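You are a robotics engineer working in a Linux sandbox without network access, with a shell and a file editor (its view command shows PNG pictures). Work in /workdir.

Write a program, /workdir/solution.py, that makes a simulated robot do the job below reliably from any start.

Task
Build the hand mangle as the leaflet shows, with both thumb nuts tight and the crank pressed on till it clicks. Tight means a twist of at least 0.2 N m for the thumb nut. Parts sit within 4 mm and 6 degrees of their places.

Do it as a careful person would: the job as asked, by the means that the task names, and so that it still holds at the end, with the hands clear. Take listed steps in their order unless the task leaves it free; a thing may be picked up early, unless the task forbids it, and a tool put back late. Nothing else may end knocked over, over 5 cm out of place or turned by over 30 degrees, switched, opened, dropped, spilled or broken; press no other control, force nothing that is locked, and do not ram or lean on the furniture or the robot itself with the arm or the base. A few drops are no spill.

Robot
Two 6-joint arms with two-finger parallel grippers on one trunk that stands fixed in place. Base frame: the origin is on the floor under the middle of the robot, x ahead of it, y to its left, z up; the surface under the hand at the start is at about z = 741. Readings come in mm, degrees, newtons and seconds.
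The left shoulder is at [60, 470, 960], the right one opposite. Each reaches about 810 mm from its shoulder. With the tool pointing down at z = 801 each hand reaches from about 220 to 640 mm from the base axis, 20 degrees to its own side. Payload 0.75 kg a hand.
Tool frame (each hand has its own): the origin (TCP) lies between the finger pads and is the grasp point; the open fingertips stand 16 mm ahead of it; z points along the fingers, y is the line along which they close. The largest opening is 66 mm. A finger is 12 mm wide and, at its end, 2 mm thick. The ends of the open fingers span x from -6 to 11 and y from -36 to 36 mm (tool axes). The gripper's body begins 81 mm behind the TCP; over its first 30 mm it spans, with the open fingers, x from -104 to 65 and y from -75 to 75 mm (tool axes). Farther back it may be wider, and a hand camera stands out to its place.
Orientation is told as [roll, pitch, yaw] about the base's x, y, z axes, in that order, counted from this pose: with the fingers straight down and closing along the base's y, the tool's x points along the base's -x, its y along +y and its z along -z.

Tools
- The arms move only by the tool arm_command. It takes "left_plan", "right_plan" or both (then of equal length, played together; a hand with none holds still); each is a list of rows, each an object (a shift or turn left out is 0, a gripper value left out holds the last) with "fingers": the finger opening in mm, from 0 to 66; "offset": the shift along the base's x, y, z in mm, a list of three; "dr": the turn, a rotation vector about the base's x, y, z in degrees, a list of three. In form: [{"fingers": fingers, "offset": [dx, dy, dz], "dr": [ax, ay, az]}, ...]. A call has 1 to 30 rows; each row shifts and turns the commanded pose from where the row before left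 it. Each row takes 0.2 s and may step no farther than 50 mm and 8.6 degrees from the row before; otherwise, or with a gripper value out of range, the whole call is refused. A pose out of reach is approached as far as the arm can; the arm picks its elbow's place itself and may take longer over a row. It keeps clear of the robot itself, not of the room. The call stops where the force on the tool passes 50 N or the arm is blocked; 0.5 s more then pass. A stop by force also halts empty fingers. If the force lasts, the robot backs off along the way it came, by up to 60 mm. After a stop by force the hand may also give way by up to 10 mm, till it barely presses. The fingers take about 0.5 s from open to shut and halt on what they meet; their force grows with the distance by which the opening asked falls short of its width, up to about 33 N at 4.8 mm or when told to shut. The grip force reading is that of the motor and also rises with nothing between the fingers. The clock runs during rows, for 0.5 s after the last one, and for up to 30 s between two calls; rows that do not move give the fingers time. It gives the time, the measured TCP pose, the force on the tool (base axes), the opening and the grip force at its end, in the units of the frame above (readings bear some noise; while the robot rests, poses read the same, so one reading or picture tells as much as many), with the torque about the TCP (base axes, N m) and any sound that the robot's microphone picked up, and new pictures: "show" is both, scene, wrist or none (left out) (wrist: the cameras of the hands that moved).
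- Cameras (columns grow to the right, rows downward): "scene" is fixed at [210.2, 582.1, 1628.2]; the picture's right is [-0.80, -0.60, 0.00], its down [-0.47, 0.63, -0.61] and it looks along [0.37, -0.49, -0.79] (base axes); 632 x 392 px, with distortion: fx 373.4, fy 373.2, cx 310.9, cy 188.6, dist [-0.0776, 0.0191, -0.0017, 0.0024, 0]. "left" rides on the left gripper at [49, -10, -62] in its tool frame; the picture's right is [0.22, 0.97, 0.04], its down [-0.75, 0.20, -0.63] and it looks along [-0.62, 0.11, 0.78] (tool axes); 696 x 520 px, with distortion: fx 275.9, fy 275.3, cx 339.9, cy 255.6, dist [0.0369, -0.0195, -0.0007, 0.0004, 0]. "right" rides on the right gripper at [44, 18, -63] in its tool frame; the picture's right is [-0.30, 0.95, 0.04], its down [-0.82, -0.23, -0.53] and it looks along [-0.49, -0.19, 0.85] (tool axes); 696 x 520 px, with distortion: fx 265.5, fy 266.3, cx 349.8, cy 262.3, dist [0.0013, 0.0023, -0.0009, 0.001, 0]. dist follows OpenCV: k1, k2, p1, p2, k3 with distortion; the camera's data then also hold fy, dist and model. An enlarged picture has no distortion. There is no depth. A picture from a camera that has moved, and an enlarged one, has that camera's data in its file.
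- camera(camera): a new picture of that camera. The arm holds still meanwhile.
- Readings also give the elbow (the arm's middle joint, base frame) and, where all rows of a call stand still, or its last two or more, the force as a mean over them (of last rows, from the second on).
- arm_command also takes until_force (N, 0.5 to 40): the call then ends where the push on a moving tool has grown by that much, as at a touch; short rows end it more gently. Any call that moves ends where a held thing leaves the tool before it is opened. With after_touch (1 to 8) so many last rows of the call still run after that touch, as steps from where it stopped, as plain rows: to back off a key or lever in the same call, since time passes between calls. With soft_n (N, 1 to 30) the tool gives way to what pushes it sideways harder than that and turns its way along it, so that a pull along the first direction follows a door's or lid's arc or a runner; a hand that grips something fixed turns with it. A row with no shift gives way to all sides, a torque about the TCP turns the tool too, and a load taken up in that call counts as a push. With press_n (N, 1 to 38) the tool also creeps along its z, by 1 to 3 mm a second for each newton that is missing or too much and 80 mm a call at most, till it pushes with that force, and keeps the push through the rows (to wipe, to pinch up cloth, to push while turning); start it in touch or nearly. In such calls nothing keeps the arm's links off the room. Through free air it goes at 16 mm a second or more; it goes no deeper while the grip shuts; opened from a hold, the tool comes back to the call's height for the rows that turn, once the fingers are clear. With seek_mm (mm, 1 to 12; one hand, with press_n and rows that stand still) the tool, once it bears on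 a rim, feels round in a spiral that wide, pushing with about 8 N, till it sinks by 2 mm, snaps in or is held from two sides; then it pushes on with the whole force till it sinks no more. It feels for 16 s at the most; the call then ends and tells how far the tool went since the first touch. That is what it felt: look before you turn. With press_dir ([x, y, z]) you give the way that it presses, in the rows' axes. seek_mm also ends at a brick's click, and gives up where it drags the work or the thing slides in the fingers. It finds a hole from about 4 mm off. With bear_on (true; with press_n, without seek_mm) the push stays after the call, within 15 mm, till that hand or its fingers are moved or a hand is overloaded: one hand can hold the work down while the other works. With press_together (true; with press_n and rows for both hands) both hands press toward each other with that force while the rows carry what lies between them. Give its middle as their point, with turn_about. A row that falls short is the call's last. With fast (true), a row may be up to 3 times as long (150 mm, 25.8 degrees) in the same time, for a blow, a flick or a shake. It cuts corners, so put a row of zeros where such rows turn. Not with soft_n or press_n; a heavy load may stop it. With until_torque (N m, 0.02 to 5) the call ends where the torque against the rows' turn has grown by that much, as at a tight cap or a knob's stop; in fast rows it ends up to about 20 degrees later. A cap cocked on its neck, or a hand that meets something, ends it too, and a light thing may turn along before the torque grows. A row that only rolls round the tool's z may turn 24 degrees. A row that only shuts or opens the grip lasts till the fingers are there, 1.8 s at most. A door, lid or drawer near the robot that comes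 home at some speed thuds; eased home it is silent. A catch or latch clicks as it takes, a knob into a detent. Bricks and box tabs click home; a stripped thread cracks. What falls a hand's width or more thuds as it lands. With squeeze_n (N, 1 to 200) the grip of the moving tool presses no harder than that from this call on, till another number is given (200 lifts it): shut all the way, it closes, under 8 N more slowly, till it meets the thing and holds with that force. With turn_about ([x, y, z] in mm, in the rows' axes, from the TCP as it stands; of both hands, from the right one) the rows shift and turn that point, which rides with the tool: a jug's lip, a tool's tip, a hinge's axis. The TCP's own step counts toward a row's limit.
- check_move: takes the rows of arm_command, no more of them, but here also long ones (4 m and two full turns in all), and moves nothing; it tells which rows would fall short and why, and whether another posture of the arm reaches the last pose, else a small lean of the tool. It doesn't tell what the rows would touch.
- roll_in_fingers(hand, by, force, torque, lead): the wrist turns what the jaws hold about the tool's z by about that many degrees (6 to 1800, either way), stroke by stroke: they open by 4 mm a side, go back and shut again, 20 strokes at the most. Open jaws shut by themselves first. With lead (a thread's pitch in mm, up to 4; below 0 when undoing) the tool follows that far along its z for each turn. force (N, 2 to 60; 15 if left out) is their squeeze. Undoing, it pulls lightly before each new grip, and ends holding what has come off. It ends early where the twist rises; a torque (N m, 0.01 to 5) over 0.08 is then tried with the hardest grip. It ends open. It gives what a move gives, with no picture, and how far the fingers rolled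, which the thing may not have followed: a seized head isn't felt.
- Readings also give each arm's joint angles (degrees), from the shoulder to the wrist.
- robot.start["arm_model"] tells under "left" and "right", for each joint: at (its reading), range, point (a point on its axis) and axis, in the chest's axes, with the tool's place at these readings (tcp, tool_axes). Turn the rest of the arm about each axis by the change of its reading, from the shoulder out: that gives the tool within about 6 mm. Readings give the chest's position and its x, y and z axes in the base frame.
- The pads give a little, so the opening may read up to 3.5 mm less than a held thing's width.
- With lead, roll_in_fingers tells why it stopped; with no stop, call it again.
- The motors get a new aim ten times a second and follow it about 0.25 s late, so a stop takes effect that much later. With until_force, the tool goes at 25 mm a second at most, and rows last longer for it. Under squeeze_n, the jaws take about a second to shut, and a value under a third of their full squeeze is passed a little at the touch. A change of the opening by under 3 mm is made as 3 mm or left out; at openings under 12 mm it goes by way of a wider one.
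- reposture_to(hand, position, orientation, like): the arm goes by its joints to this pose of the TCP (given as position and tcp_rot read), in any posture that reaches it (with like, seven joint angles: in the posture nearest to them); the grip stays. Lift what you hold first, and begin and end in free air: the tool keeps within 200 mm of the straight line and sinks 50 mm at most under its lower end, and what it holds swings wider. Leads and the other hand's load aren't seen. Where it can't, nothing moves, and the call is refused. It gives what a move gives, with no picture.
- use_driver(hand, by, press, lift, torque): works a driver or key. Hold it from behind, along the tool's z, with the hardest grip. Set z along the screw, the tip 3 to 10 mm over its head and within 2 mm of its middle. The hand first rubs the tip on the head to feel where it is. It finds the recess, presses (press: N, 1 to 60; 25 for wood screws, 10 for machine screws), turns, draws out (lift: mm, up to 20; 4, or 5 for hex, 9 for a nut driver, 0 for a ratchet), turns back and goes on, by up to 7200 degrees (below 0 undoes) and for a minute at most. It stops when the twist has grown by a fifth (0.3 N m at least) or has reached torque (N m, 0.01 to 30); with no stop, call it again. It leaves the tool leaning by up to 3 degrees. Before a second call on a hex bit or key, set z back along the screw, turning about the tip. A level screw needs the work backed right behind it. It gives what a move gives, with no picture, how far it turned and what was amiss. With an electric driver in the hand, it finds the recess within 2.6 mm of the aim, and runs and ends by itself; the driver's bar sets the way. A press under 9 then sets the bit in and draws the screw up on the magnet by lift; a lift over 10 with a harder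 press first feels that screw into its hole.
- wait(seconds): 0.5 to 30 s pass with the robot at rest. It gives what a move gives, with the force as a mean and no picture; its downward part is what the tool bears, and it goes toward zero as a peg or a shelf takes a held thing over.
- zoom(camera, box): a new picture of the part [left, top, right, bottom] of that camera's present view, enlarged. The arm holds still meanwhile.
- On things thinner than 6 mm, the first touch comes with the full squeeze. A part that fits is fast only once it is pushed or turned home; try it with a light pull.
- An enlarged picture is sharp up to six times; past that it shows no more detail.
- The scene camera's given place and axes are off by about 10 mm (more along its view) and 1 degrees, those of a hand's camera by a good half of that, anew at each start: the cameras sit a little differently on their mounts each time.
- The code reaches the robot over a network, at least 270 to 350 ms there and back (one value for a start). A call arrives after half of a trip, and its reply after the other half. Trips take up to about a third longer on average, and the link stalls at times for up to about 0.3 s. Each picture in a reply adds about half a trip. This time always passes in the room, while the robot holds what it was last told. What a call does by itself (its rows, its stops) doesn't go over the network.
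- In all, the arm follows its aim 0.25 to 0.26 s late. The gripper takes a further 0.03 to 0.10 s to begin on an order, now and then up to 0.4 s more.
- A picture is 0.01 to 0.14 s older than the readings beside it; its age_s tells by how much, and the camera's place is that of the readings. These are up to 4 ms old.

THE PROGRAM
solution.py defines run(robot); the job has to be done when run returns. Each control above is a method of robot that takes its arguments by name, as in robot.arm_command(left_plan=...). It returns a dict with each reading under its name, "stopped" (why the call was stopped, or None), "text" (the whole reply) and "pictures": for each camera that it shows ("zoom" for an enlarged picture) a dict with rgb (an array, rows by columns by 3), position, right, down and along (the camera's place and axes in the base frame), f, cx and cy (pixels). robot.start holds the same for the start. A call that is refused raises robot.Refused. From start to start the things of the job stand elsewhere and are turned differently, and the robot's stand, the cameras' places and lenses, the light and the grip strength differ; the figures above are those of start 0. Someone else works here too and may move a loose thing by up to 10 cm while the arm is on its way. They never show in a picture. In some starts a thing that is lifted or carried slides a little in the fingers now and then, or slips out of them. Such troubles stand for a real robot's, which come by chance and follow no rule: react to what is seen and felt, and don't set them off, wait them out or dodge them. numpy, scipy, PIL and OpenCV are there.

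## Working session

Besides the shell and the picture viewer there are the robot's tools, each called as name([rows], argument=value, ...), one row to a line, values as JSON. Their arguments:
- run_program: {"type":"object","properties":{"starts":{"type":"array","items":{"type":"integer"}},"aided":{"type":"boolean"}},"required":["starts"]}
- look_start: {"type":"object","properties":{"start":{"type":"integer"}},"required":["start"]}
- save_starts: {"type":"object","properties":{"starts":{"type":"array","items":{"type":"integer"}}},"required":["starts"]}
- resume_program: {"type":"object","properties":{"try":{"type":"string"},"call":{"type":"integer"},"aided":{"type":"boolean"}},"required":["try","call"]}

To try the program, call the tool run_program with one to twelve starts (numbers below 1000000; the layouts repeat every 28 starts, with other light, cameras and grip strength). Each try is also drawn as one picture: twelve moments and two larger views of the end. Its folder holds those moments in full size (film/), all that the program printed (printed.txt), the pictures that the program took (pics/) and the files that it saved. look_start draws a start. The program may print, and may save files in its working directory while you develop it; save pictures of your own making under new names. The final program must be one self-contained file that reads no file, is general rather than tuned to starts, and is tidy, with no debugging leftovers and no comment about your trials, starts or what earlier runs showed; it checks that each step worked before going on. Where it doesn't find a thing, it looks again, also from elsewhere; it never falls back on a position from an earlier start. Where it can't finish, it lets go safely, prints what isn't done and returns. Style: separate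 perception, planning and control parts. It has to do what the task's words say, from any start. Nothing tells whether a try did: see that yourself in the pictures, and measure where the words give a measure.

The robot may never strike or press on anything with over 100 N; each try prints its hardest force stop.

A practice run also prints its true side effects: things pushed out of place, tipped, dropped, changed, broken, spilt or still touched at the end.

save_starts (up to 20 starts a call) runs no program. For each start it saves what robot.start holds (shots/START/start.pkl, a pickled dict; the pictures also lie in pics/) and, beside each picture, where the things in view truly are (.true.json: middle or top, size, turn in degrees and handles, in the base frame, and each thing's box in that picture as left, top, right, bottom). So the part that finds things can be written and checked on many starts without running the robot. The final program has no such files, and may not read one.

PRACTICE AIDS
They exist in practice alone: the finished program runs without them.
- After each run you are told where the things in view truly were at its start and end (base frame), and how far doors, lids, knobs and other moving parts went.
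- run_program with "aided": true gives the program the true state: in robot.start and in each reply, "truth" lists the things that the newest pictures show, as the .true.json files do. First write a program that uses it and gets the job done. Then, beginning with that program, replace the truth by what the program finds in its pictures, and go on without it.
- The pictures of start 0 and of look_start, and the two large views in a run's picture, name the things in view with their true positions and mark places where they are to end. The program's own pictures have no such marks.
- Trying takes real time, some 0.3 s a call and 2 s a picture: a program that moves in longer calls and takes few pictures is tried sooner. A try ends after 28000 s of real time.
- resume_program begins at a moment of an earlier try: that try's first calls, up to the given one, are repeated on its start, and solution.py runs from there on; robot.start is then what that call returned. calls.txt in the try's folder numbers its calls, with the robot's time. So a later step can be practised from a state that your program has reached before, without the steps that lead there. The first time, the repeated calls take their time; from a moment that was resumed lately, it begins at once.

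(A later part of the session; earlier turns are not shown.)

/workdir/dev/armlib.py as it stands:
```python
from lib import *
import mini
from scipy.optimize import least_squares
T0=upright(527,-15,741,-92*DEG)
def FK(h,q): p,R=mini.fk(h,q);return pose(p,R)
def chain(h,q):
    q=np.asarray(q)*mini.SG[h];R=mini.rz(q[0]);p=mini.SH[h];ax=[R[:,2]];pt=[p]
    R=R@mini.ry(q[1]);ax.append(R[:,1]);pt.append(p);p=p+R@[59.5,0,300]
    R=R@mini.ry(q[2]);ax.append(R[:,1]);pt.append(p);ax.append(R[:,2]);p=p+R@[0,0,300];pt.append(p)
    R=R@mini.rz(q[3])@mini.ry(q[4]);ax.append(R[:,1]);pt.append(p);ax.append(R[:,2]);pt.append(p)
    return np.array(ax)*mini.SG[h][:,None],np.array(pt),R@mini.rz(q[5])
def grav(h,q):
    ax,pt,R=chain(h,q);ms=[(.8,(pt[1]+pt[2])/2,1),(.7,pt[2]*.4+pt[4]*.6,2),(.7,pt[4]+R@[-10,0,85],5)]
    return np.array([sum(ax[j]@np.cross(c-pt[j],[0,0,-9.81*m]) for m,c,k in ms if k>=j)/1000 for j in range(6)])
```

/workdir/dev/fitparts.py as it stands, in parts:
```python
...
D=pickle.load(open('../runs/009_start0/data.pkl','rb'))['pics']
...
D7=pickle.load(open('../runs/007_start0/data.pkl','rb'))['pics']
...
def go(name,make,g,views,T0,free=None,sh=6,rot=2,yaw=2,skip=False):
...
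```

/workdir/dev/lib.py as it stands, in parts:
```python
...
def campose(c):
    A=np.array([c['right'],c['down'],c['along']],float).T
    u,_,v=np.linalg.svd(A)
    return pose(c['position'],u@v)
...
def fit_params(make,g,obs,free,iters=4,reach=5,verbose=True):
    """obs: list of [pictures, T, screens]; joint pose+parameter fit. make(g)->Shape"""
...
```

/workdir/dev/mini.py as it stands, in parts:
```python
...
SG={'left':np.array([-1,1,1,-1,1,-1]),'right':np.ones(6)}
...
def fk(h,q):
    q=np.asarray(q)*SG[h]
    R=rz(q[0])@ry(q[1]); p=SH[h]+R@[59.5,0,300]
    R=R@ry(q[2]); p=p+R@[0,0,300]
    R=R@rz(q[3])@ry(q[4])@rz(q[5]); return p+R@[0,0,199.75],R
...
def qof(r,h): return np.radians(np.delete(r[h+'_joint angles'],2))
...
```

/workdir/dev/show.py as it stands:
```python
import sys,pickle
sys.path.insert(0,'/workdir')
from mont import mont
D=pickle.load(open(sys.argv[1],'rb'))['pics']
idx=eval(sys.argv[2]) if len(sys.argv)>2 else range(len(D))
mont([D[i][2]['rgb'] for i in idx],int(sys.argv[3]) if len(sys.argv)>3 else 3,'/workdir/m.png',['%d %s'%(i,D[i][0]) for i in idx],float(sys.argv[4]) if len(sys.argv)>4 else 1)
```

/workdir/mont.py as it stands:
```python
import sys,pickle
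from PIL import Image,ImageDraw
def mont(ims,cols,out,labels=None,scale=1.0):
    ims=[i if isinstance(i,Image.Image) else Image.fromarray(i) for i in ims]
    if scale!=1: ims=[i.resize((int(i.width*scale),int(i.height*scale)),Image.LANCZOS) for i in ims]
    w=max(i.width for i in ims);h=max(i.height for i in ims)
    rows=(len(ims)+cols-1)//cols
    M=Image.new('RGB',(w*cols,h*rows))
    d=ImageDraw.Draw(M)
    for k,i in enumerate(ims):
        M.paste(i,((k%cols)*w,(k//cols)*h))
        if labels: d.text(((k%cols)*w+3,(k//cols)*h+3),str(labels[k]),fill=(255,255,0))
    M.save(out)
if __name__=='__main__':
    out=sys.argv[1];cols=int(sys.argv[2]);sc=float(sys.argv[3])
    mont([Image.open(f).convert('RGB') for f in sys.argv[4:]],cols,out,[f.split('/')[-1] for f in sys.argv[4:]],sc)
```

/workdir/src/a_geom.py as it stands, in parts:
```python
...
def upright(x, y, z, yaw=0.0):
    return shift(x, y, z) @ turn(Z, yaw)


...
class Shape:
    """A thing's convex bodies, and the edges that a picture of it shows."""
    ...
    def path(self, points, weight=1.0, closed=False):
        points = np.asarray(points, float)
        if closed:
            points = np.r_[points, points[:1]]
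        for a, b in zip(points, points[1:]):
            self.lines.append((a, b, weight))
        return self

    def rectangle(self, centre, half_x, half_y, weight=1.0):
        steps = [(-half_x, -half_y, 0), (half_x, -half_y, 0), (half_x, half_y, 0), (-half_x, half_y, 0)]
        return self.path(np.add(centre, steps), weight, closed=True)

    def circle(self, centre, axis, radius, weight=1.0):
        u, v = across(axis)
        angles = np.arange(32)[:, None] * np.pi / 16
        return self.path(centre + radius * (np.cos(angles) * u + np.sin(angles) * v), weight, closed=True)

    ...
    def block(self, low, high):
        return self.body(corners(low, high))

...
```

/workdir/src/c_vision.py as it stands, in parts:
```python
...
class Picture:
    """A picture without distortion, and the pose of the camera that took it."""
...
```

View /workdir/m.png

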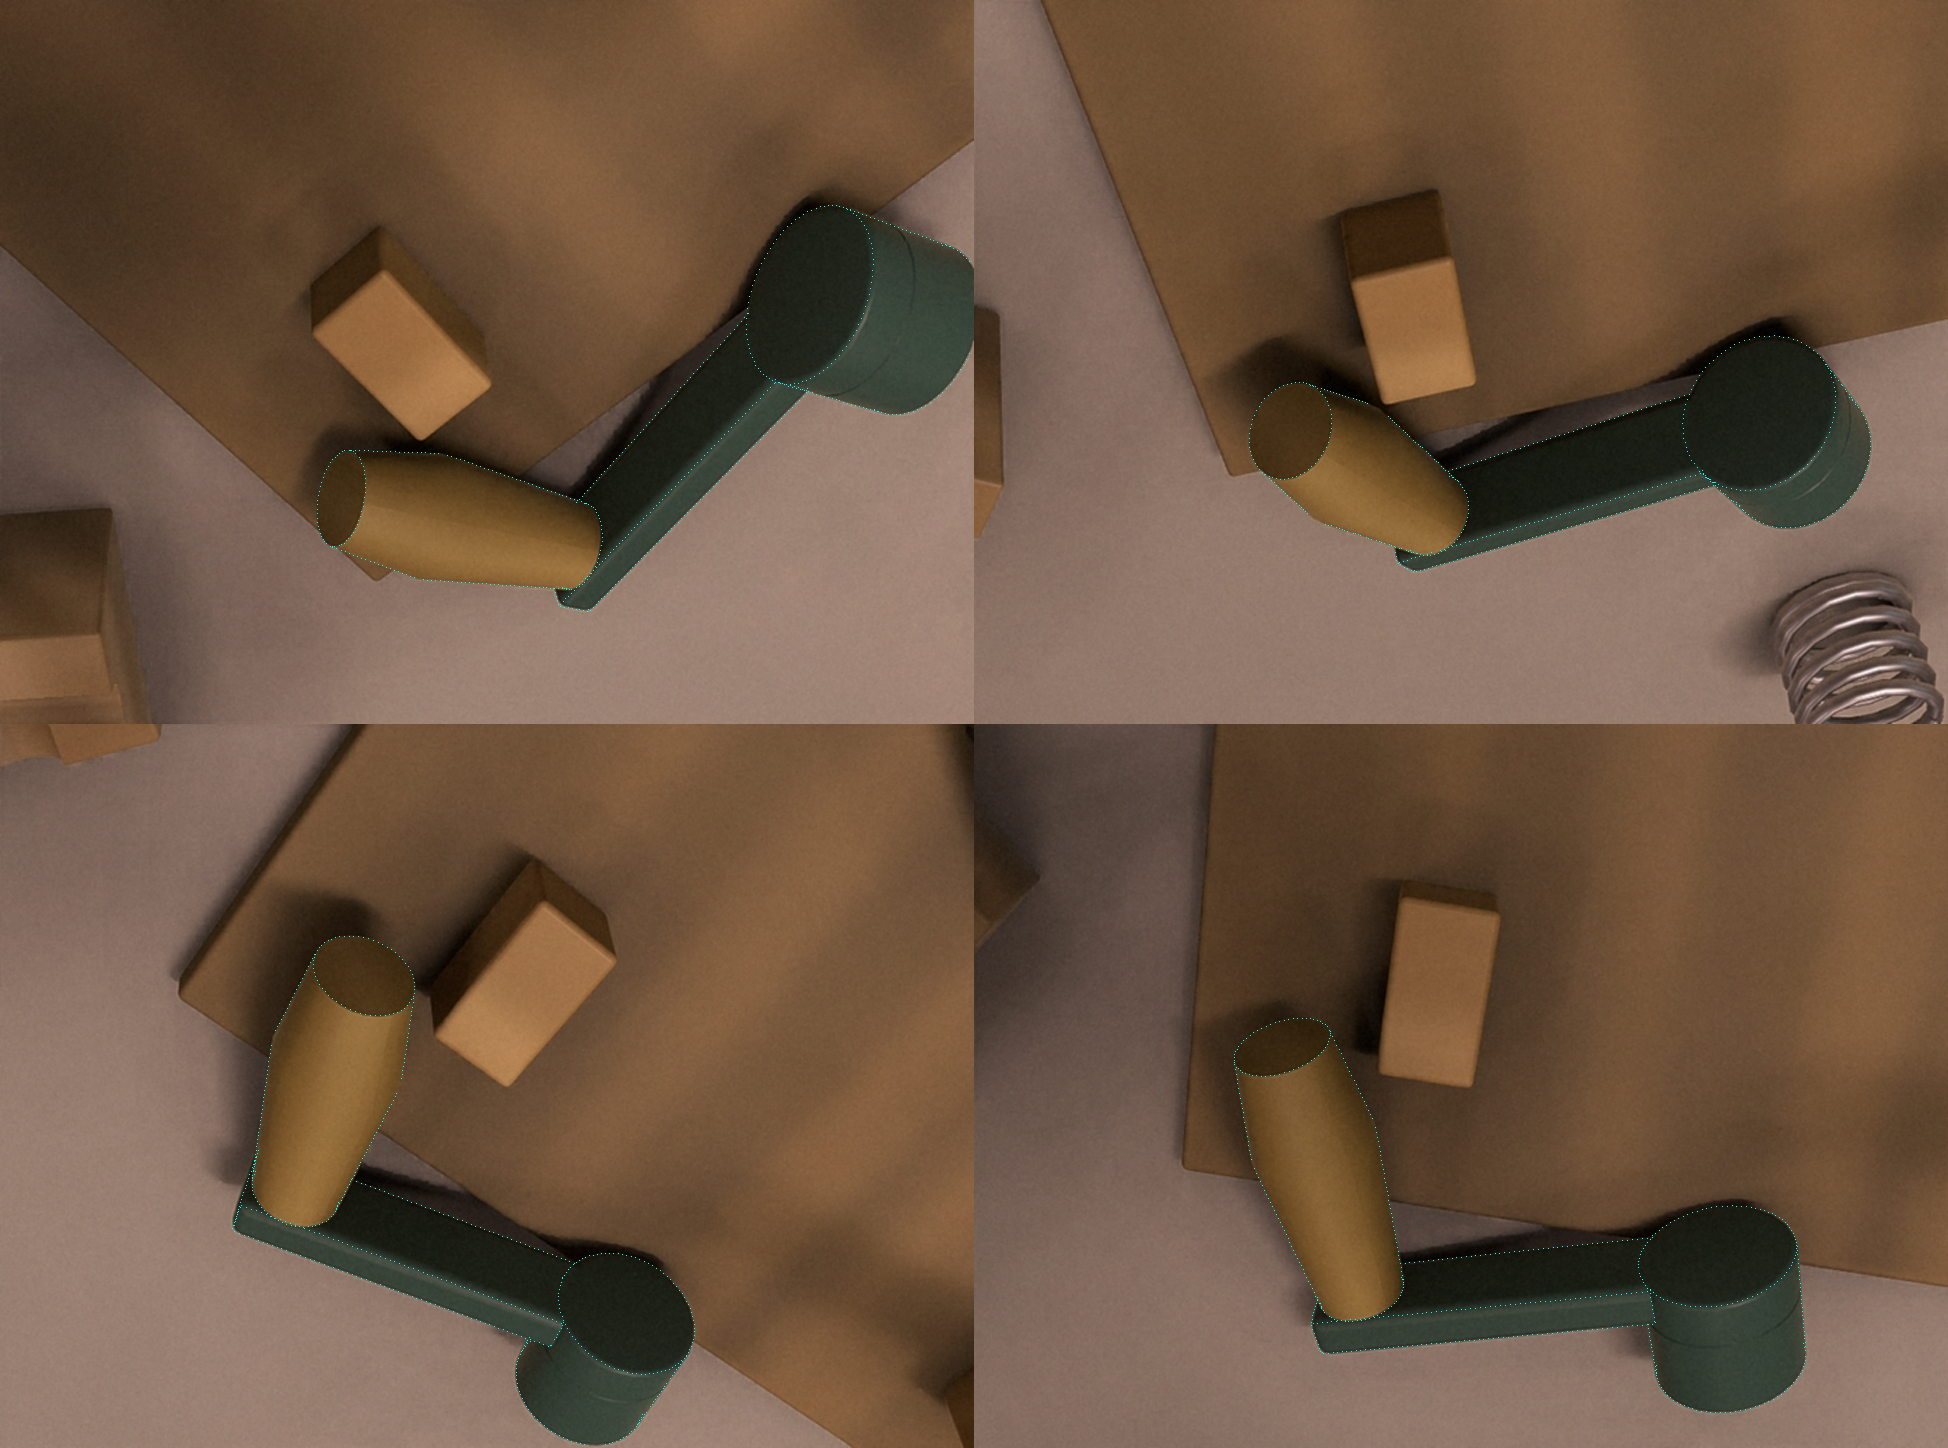

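```bash
cd /workdir/dev && python3 - <<'EOF'
import json,glob,collections
S=collections.defaultdict(set)
for f in glob.glob('../shots/*/pics/*.true.json'):
    j=json.load(open(f));j=j if isinstance(j,list) else j.get('things',j)
    for t in j: S[t['name']].add(tuple(t.get('size',())))
for k,v in S.items(): print(k,v)
print(j[0])
EOF
python3 show.py ../runs/006_start0/data.pkl "range(12)" 4 .7
```

```text
mangle base {(300.0, 130.0, 97.0)}
drip pan {(150.0, 56.0, 20.0)}
feed shelf {(140.0, 48.0, 15.0)}
top bar {(270.0, 28.0, 14.0)}
long axle roller {(44.0, 44.0, 296.0)}
short axle roller {(44.0, 44.0, 268.0)}
square post {(14.0, 14.0, 195.0)}
beech bearing {(30.0, 64.0, 33.0)}
red bearing {(30.0, 64.0, 44.0)}
black bearing {(30.0, 64.0, 23.0)}
pressure spring {(28.0, 28.0, 28.0)}
thick washer {(26.0, 26.0, 4.0)}
{'name': 'mangle base', 'centre': [594.0, 32.0, 784.0], 'size': [300.0, 130.0, 97.0], 'yaw': -111.0, 'tilt': 0, 'foot_top_z': [735.0, 832.0], 'box': [194, 205, 409, 366]}Traceback (most recent call last):
  File "/workdir/dev/show.py", line 6, in <module>
    mont([D[i][2]['rgb'] for i in idx],int(sys.argv[3]) if len(sys.argv)>3 else 3,'/workdir/m.png',['%d %s'%(i,D[i][0]) for i in idx],float(sys.argv[4]) if len(sys.argv)>4 else 1)
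          ~^^^
IndexError: list index out of range
```

View /workdir/m.png

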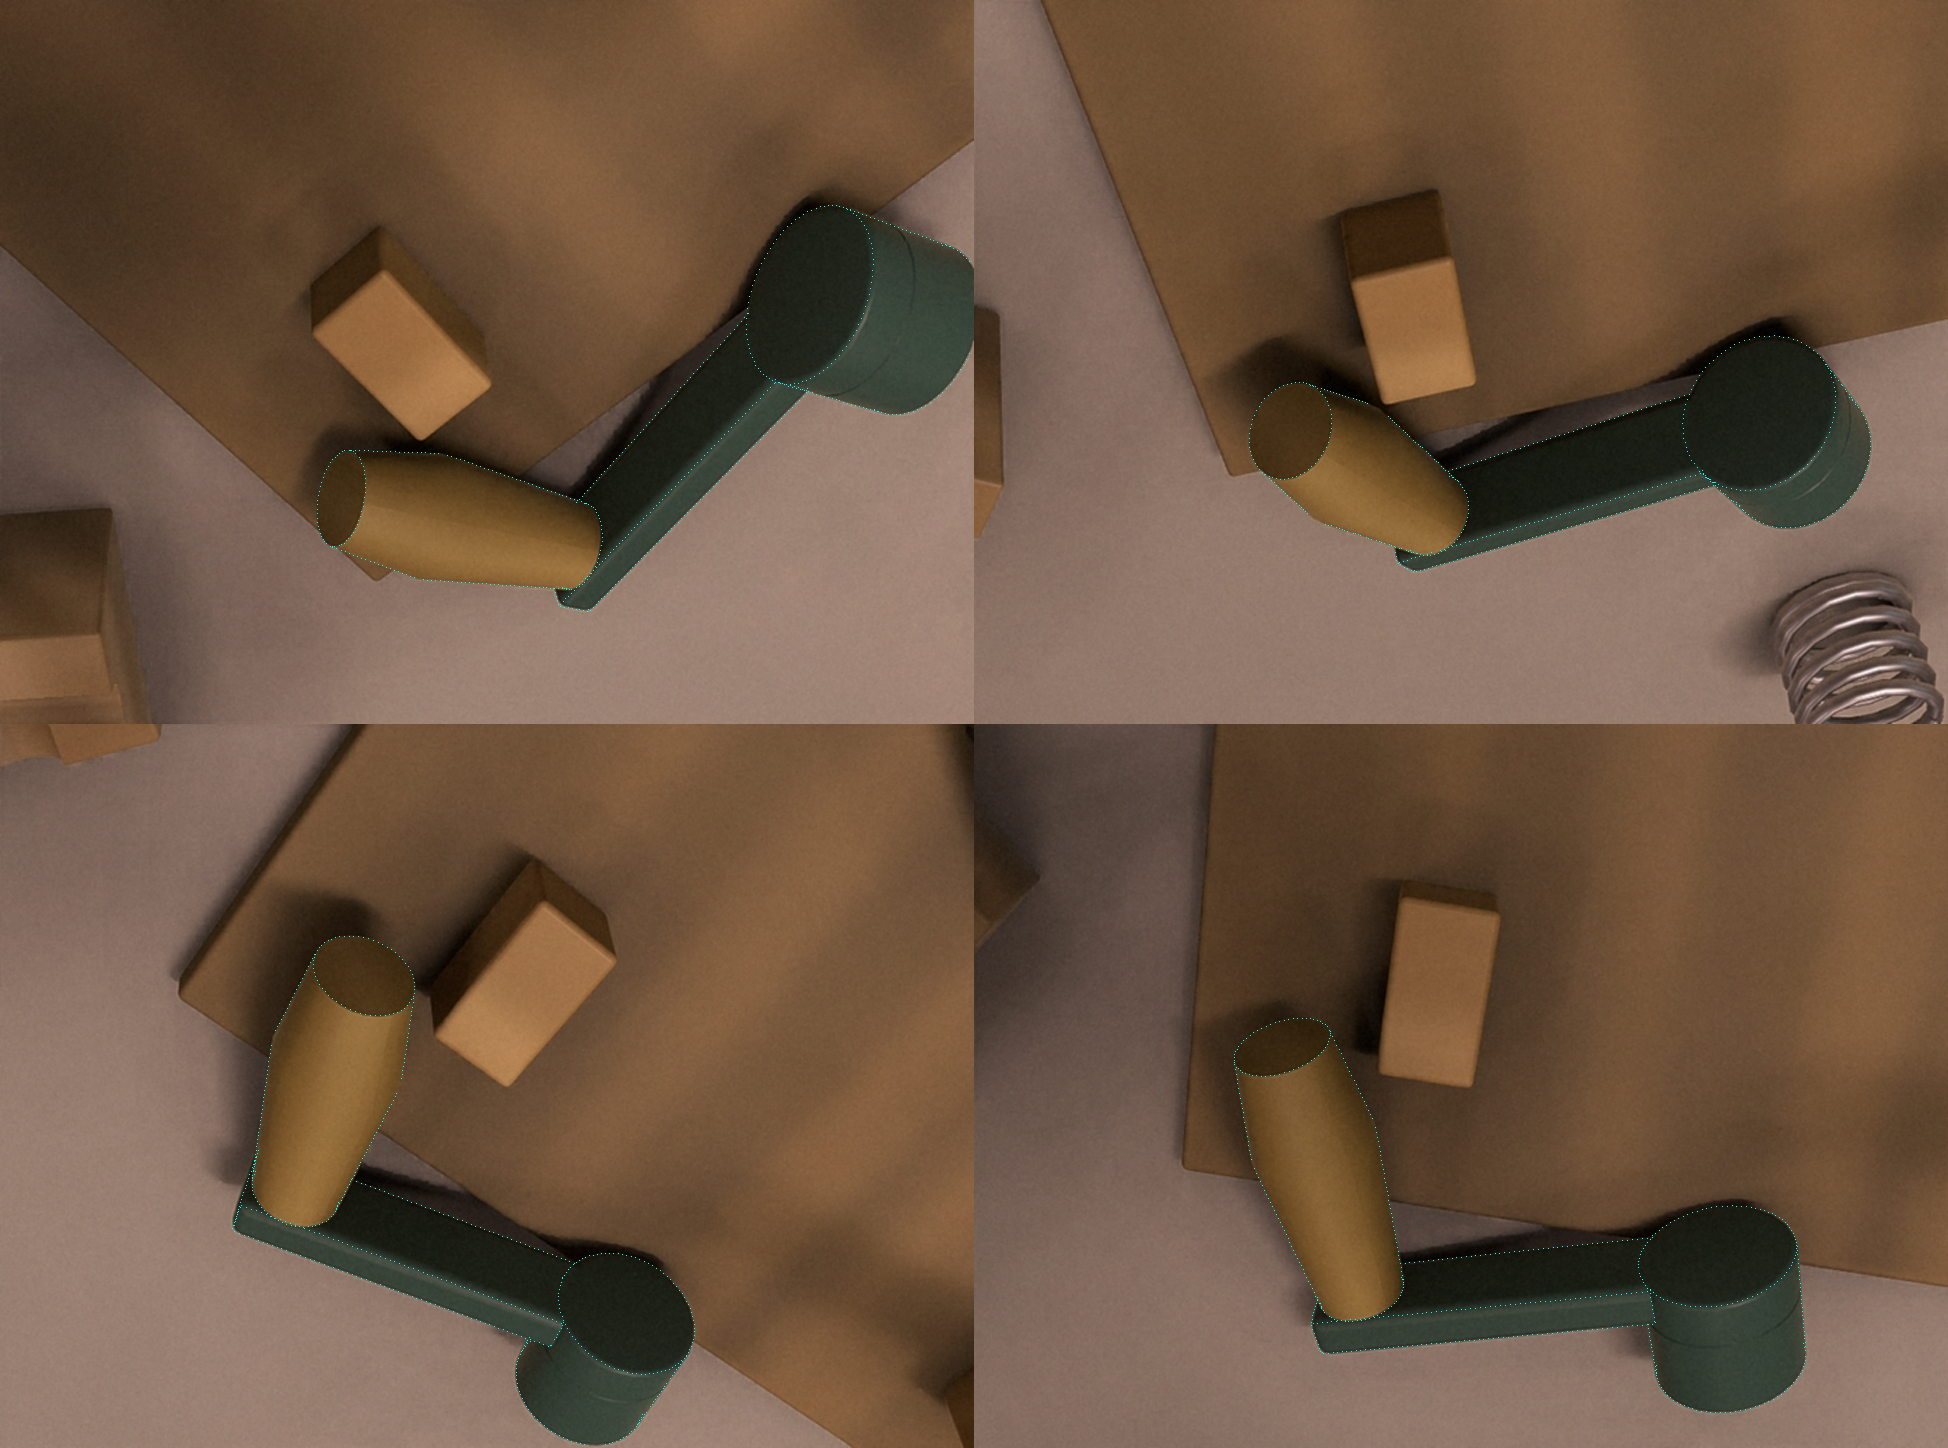

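```bash
cd /workdir/dev && python3 - <<'EOF'
from lib import *
D6=pickle.load(open('../runs/006_start0/data.pkl','rb'))['pics'];D=pickle.load(open('../runs/009_start0/data.pkl','rb'))['pics']
print([(i,d[0]) for i,d in enumerate(D6)])
ims=[d[2]['rgb'] for d in [D6[0],D6[3],D6[5],D6[6],D6[7],D6[8],D[25],D[27],D[9],D[13],D[1],D[47]]]
mont(ims,4,'../m.png',list(range(12)),.72)
EOF
```

```text
[(0, ''), (1, ''), (2, ''), (3, ''), (4, ''), (5, ''), (6, ''), (7, ''), (8, '')]
```

View /workdir/m.png

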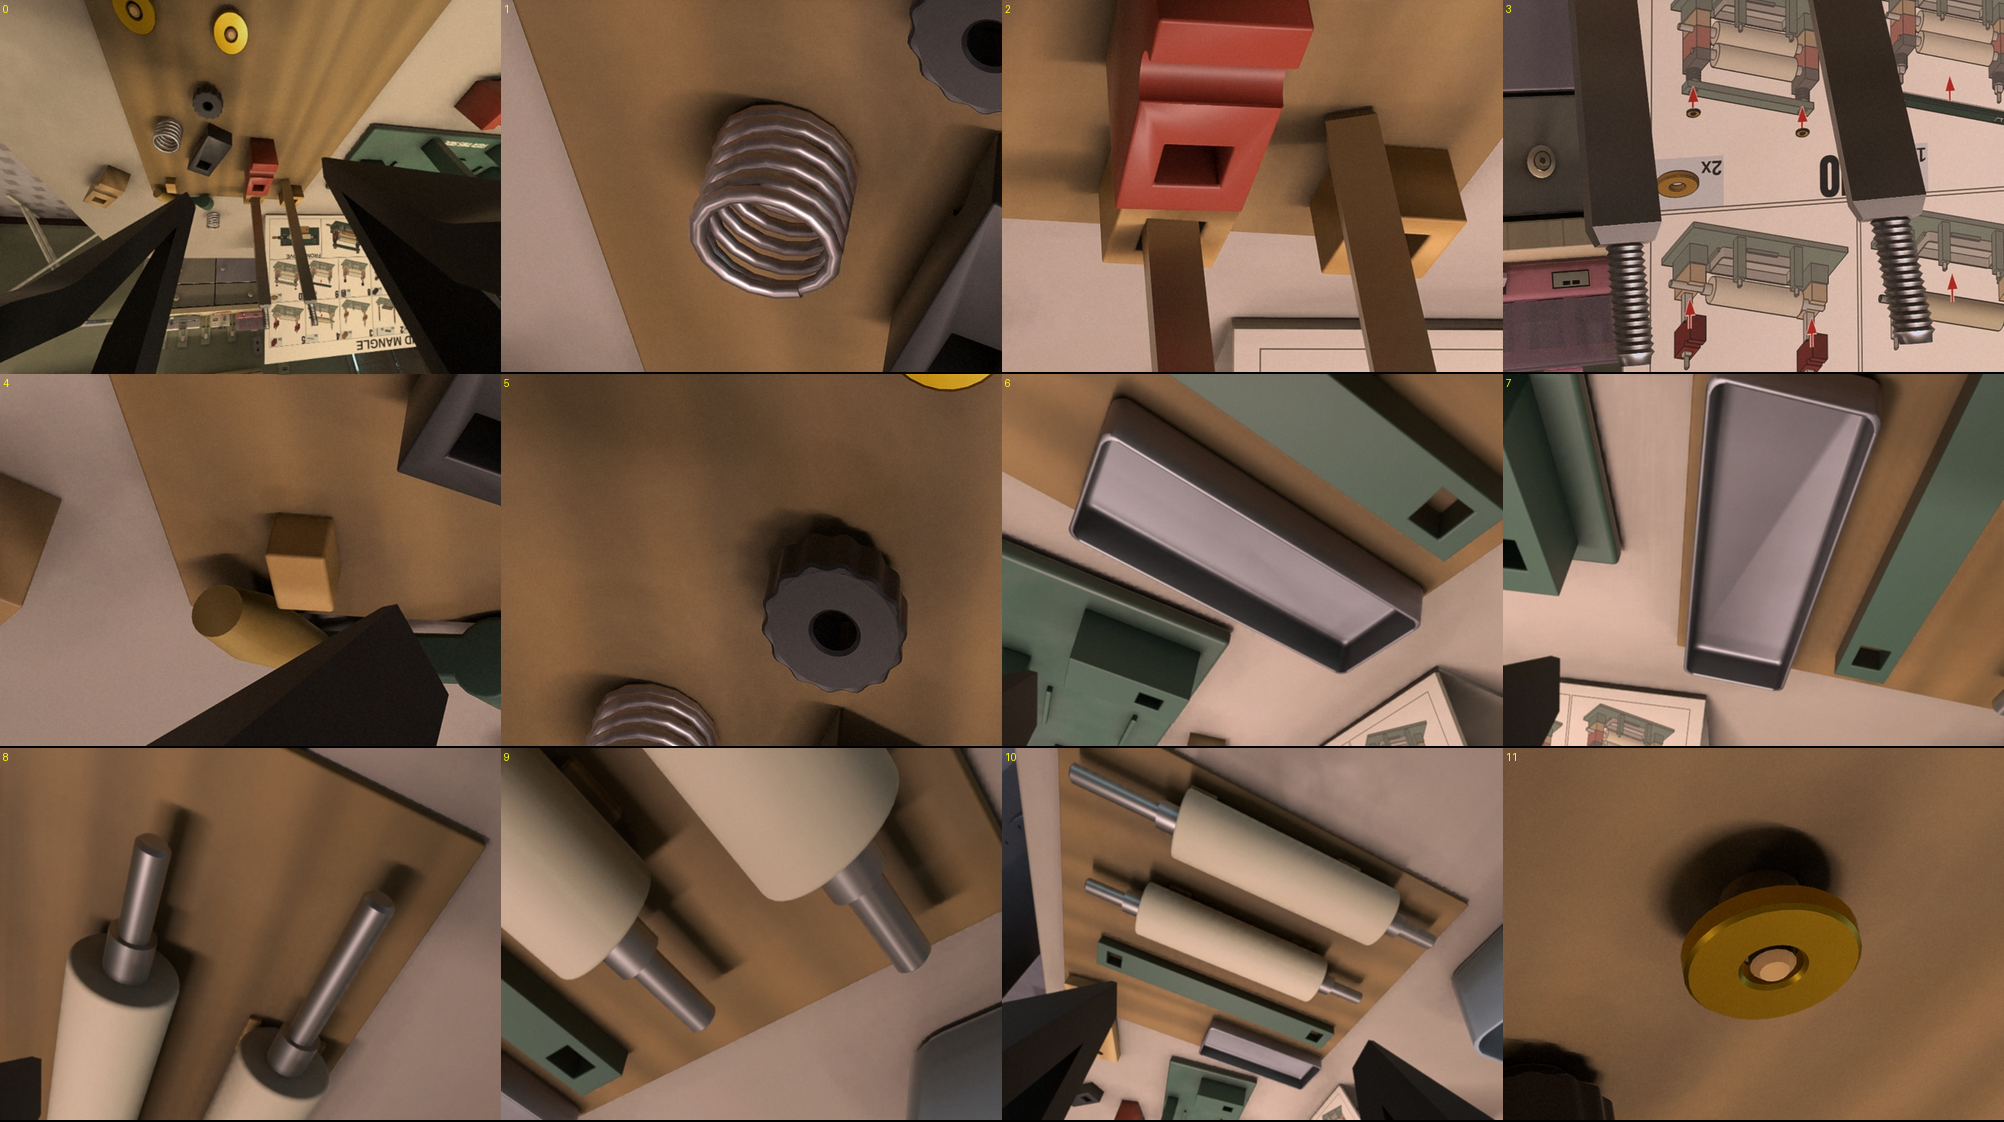

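```bash
cd /workdir/dev && cat > fit2.py <<'EOF'
from fitparts import *
import fitparts,fitbase
def nut(g): return Shape().rod((0,0,g['z0']),(0,0,17.5),g['R'],ends=(.5,1)).circle(np.array((0,0,18)),Z,g['r'],2).rod((0,0,0),(0,0,g['z0']),g['c'],ends=(.5,0))
def spring(g):
    s=Shape().rod((0,0,1),(0,0,27),g['R'],ends=(.7,1),solid=False).block((-9,-9,0),(9,9,g['h'] if 0 else 20))
    s.circle(np.array((0,0,27)),Z,g['r']);return s
def rr(hx,hy,r,z):
    return [(sx*(hx-r)+r*np.cos(a),sy*(hy-r)+r*np.sin(a),z) for k,(sx,sy) in enumerate([(1,1),(-1,1),(-1,-1),(1,-1)]) for a in (k+np.arange(4)/3)*np.pi/2]
def pan(g):
    s=Shape().path(rr(75,28,g['r'],g['zt']),closed=True).path(rr(75-g['t'],28-g['t'],g['r']-g['t'],g['zt']),.6,closed=True).path(rr(g['bx'],g['by'],g['r'],g['zb']),closed=True)
    for k in(-1,1): s.block((-72,k*27-.8,1),(72,k*27+.8,19)).block((k*74-.8,-25,1),(k*74+.8,25,19))
    return s.block((-73,-26,0),(73,26,1.5))
def post(g):
    s=Shape().box((-7,-7,g['z0']),(7,7,171.5),foot=1);s.rectangle((0,0,0),g['w'],g['w']);return s
def holder(g): return Shape().box((-g['w'],-g['w'],0),(g['w'],g['w'],g['h'])).rectangle((0,0,g['h']),g['i'],g['i'])
go('nut',nut,dict(z0=4,R=13,r=4.6,c=9),[D[49],D[51],D6[8]],upright(432,-367,747,0),rot=.5,yaw=0,sh=(8,8,2))
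go('spring',spring,dict(R=14,r=11.5),[D6[3]],upright(474,-404,747,0),rot=.5,yaw=0,sh=(3,3,1))
go('pan',pan,dict(r=6,t=2,zt=19.5,bx=74.5,by=27.5,zb=1),[D[25],D[27],D[1]],upright(584,199,747,171*DEG),rot=.5,sh=3)
go('post',post,dict(z0=2,w=5),[D6[5]],upright(570,-244,747,-164*DEG),rot=.5,sh=3)
go('holder',holder,dict(w=16,h=26,i=8),[D6[5],D6[5]],[upright(589,-294,747,-92*DEG),upright(591,-230,747,-92*DEG)],rot=.5,sh=(4,4,1),yaw=5)
mont(fitparts.ims,4,'../m.png',None,.72)
import fitbase
g=fitbase.g;g.update(zp=12,xo=134,yf=-15,yb=52.5,hx=117,hw=7.3,px=55,py=-50,pw=8,pd=9,pz=84,rx=78.5,pt=2.8,rh=4)
_,Ts=pickle.load(open('base.pkl','rb'));obs=[[[Picture(D7[2*i+1][2],campose(D7[2*i][2]))],Ts[i],[]] for i in range(32)]
fit_params(fitbase.make,g,obs,[k for k in g if k not in('L','W','top','er','rh')],4,3)
fit_params(fitbase.make,g,obs,['rh','rw','ry0','ry1','rx','zp','top'],3,3)
EOF
python3 fit2.py
```

```text
nut 0.56 [0.54 7.31 1.43 0.11 0.02 0.  ]
nut 0.64 [-10.89  -1.81   7.    -0.06  -0.09   0.  ]
nut 0.59 [-0.86  8.3   1.81  0.01 -0.07  0.  ]
{'z0': (4.0, 0.33), 'R': (12.97, 0.28), 'r': (4.69, 0.11), 'c': (9.1, 0.58)}
spring 0.58 [-0.92 -0.77 -1.79 -0.46  0.03  0.  ]
{'R': (14.09, 0.12), 'r': (11.48, 0.12)}
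pan 0.73 [-0.95  1.14  0.1   1.29  0.2  -0.2 ]
pan 0.62 [ 2.87  0.63 -5.66 -0.   -0.76  0.61]
pan 0.64 [-2.09  1.52 -3.51  0.66 -0.25 -0.25]
{'r': (3.03, 0.21), 't': (1.28, 0.03), 'zt': (20.01, 1.26), 'bx': (75.18, 0.08), 'by': (27.33, 0.12), 'zb': (0.56, 1.26)}
post 0.87 [-1.11 -1.   -1.31  0.14  0.05 -0.13]
{'z0': (1.34, 0.27), 'w': (5.18, 0.29)}
holder 0.44 [-2.9  -0.71 -2.85 -0.12  0.64 -2.99]
holder 0.49 [ 3.8   0.4  -4.36 -0.03  0.6  -2.23]
{'w': (16.13, 0.32), 'h': (25.55, 0.5), 'i': (8.28, 0.17)}
{'zp': (11.76, 0.07), 'xi': (100.36, 0.02), 'xo': (133.97, 0.03), 'yf': (-14.34, 0.03), 'yb': (53.16, 0.04), 'zt': (44.27, 0.07), 'hx': (117.26, 0.03), 'hy': (33.48, 0.04), 'hw': (7.29, 0.02), 'px': (55.1, 0.03), 'py': (-49.56, 0.04), 'ry0': (-25.94, 0.03), 'ry1': (37.19, 0.04), 'rx': (78.74, 0.03), 'rl': (30.15, 0.08), 'rs0': (-13.8, 0.12), 'rs1': (26.32, 0.22), 'rw': (1.43, 0.02), 'pw': (7.96, 0.02), 'pd': (8.81, 0.02), 'pz': (83.96, 0.08), 'pr': (4.02, 0.02), 'pt': (2.78, 0.01)}
{'rh': (4.94, 0.05), 'rw': (1.37, 0.02), 'ry0': (-26.24, 0.03), 'ry1': (36.78, 0.05), 'rx': (78.61, 0.03), 'zp': (11.66, 0.03), 'top': (97.07, 0.04)}
```

View /workdir/m.png

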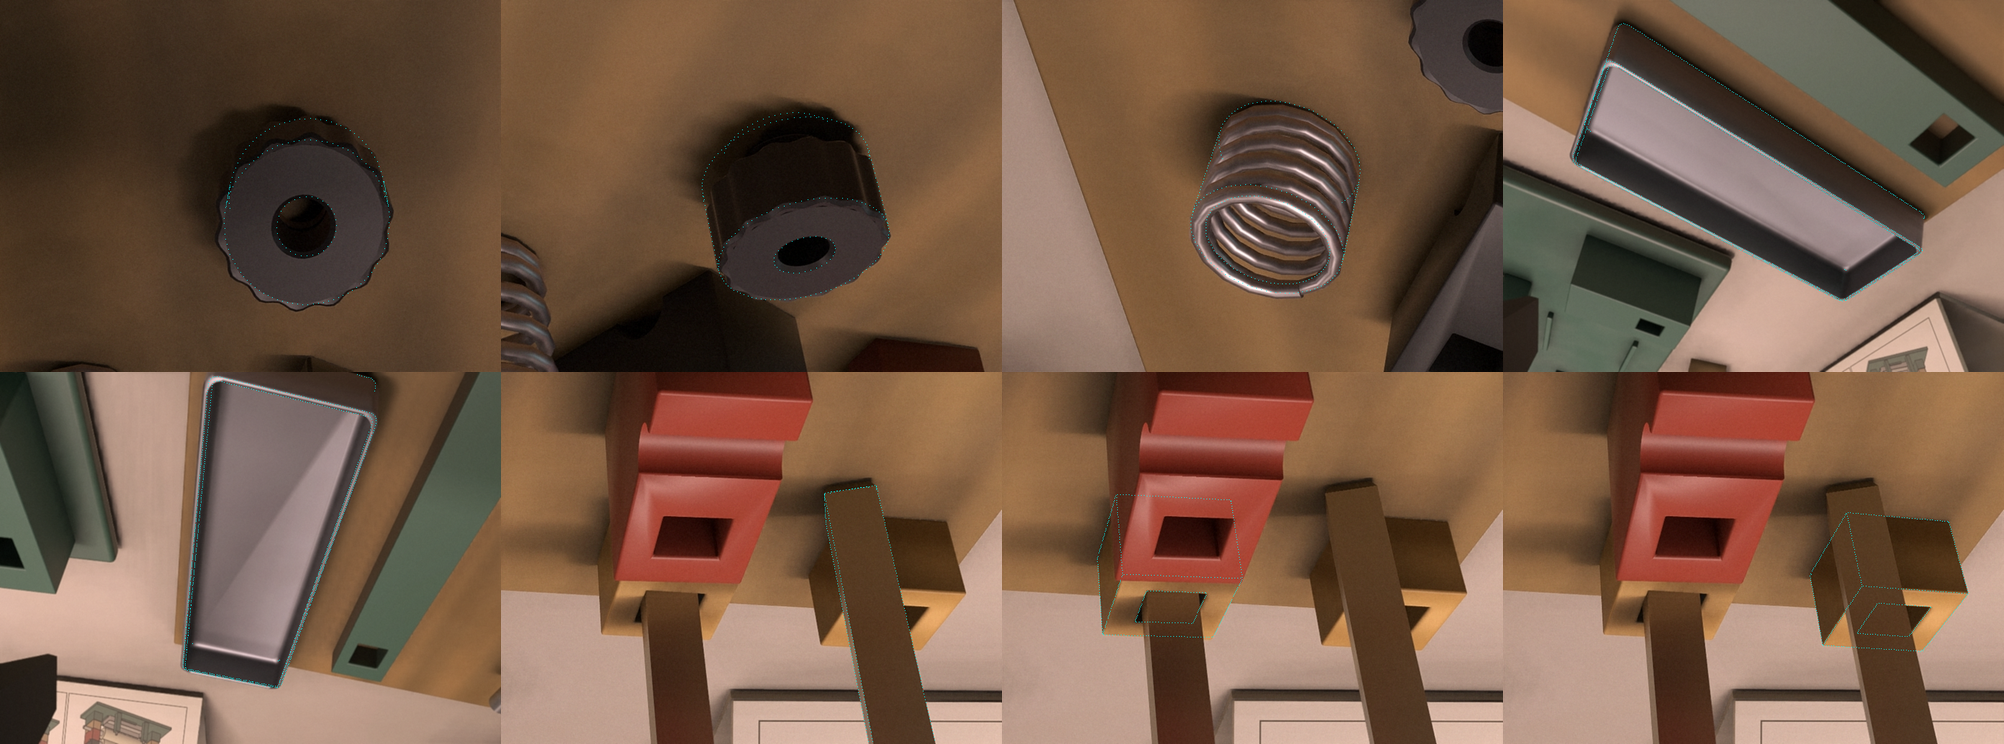

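```bash
cd /workdir/dev && cat > kp.py <<'EOF'
from lib import *
from armlib import grav,chain
from scipy.optimize import least_squares
for st in range(4):
  L=pickle.load(open(f'../runs/012_start{st}/data.pkl','rb'))
  for h in('left','right'):
    Q=np.array([mini.qof(l[3],h) for l in L])*mini.SG[h];tau=[]
    for l,q in zip(L,Q):
        ax,pt,R=chain('right',q);p=mini.fk('right',q)[0];F=np.array(l[3][h+'_ft_force']);M=np.array(l[3][h+'_torque'])
        tau.append([a@(M+np.cross((p-o)/1000,F)) for a,o in zip(ax,pt)])
    tau=np.array(tau);C=np.array([l[0][h] for l in L])*mini.SG[h];E=np.degrees(Q-C)
    m=np.array([l[1]==1 for l in L])[1:];dT=np.diff(tau,axis=0)[m];dE=np.diff(E,axis=0)[m]
    k=(dT*dE).sum(0)/(dE*dE).sum(0)
    print(st,h[0],'kp',(k*57.3).round(0),'corr',np.array([np.corrcoef(dT[:,j],dE[:,j])[0,1] for j in range(6)]),'tau mean',tau.mean(0),'sd',tau.std(0))
    if st==0 and h=='right':
        for i in range(1,14): print(tau[i],L[i][3][h+'_ft_force'])
EOF
python3 kp.py; python3 - <<'EOF'
from lib import *
ims=[]
for k in (1,4,9,13,16,18):
    ims.append(pickle.load(open(f'../shots/{k}/start.pkl','rb'))['pictures']['scene']['rgb'])
mont(ims,3,'../m.png',None,1.05)
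EOF
```

```text
0 l kp [ 13.  69. 168.   4.  53.  -0.] corr [ 0.1   0.73  0.74  0.06  0.26 -0.04] tau mean [ 0.11  0.22  0.19 -0.04  0.03 -0.  ] sd [0.48 0.85 1.59 0.26 0.97 0.03]
0 r kp [ 61.  62. 158.  10.  66.   2.] corr [0.33 0.59 0.7  0.17 0.33 0.35] tau mean [ 0.06  0.38  0.11  0.08 -0.18 -0.  ] sd [0.64 0.79 1.63 0.26 1.14 0.03]
[-2.36  0.19  2.15  0.27  2.38 -0.01] [-10.4, -7.8, -3.1]
[-2.05  0.54  2.29  0.47  2.3  -0.03] [-10.5, -7.3, -3.8]
[ 0.95  2.19  0.72  0.83 -0.48 -0.04] [2.3, 2.7, -3.4]
[ 0.38  1.89  0.58  0.42 -0.72 -0.02] [2.5, 1.1, -3.3]
[ 2.38  0.01 -2.45 -0.22 -2.91  0.04] [13.1, 8.4, 3.5]
[ 0.42  1.65  0.71  0.47 -0.22  0.01] [1.1, 1.2, -2.8]
[ 1.97  0.27 -2.35 -0.09 -3.31 -0.  ] [13.6, 7.3, 3.5]
[ 2.02  0.05 -2.44 -0.2  -3.19 -0.  ] [13.1, 7.2, 3.9]
[ 0.17  2.28  0.7   0.63 -0.76  0.02] [3.7, 1.3, -3.5]
[ 0.31  1.94  0.98  0.74 -0.23 -0.04] [0.5, 0.4, -4.0]
[-0.14  1.78  0.89  0.61 -0.21 -0.  ] [0.9, -0.3, -3.7]
[ 0.92  1.21 -0.36  0.25 -1.25  0.02] [6.0, 3.8, 0.2]
[-0.52  0.52 -1.69  0.05 -1.66 -0.02] [8.9, -0.5, 0.8]
1 l kp [ 28.  66. 172.   8.  52.  -1.] corr [ 0.16  0.7   0.82  0.13  0.25 -0.09] tau mean [ 0.08  0.23  0.26 -0.04  0.07  0.01] sd [0.47 0.83 1.62 0.28 0.95 0.03]
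1 r kp [ 21.  56. 158.  13.  76.   3.] corr [0.11 0.51 0.77 0.21 0.37 0.35] tau mean [ 0.09  0.41  0.16  0.08 -0.17 -0.  ] sd [0.64 0.74 1.71 0.27 1.16 0.04]
2 l kp [ 44.  63. 180.  11.  43.   1.] corr [0.28 0.68 0.84 0.19 0.21 0.19] tau mean [ 0.05  0.19  0.2  -0.05  0.03  0.  ] sd [0.48 0.75 1.53 0.25 0.94 0.03]
2 r kp [ 42.  61. 153.  15.  64.   0.] corr [0.2  0.59 0.76 0.27 0.3  0.02] tau mean [-0.    0.35  0.12  0.07 -0.17  0.  ] sd [0.62 0.76 1.64 0.28 1.12 0.04]
3 l kp [ 16.  58. 164.  -3.  39.   1.] corr [ 0.12  0.68  0.76 -0.06  0.23  0.08] tau mean [-0.    0.21  0.12 -0.04 -0.02  0.  ] sd [0.46 0.76 1.44 0.24 0.91 0.03]
3 r kp [  8.  55. 139.   2.  28.   2.] corr [0.04 0.6  0.73 0.03 0.16 0.27] tau mean [ 0.01  0.36  0.04  0.08 -0.23 -0.  ] sd [0.6  0.74 1.52 0.25 1.1  0.03]
```

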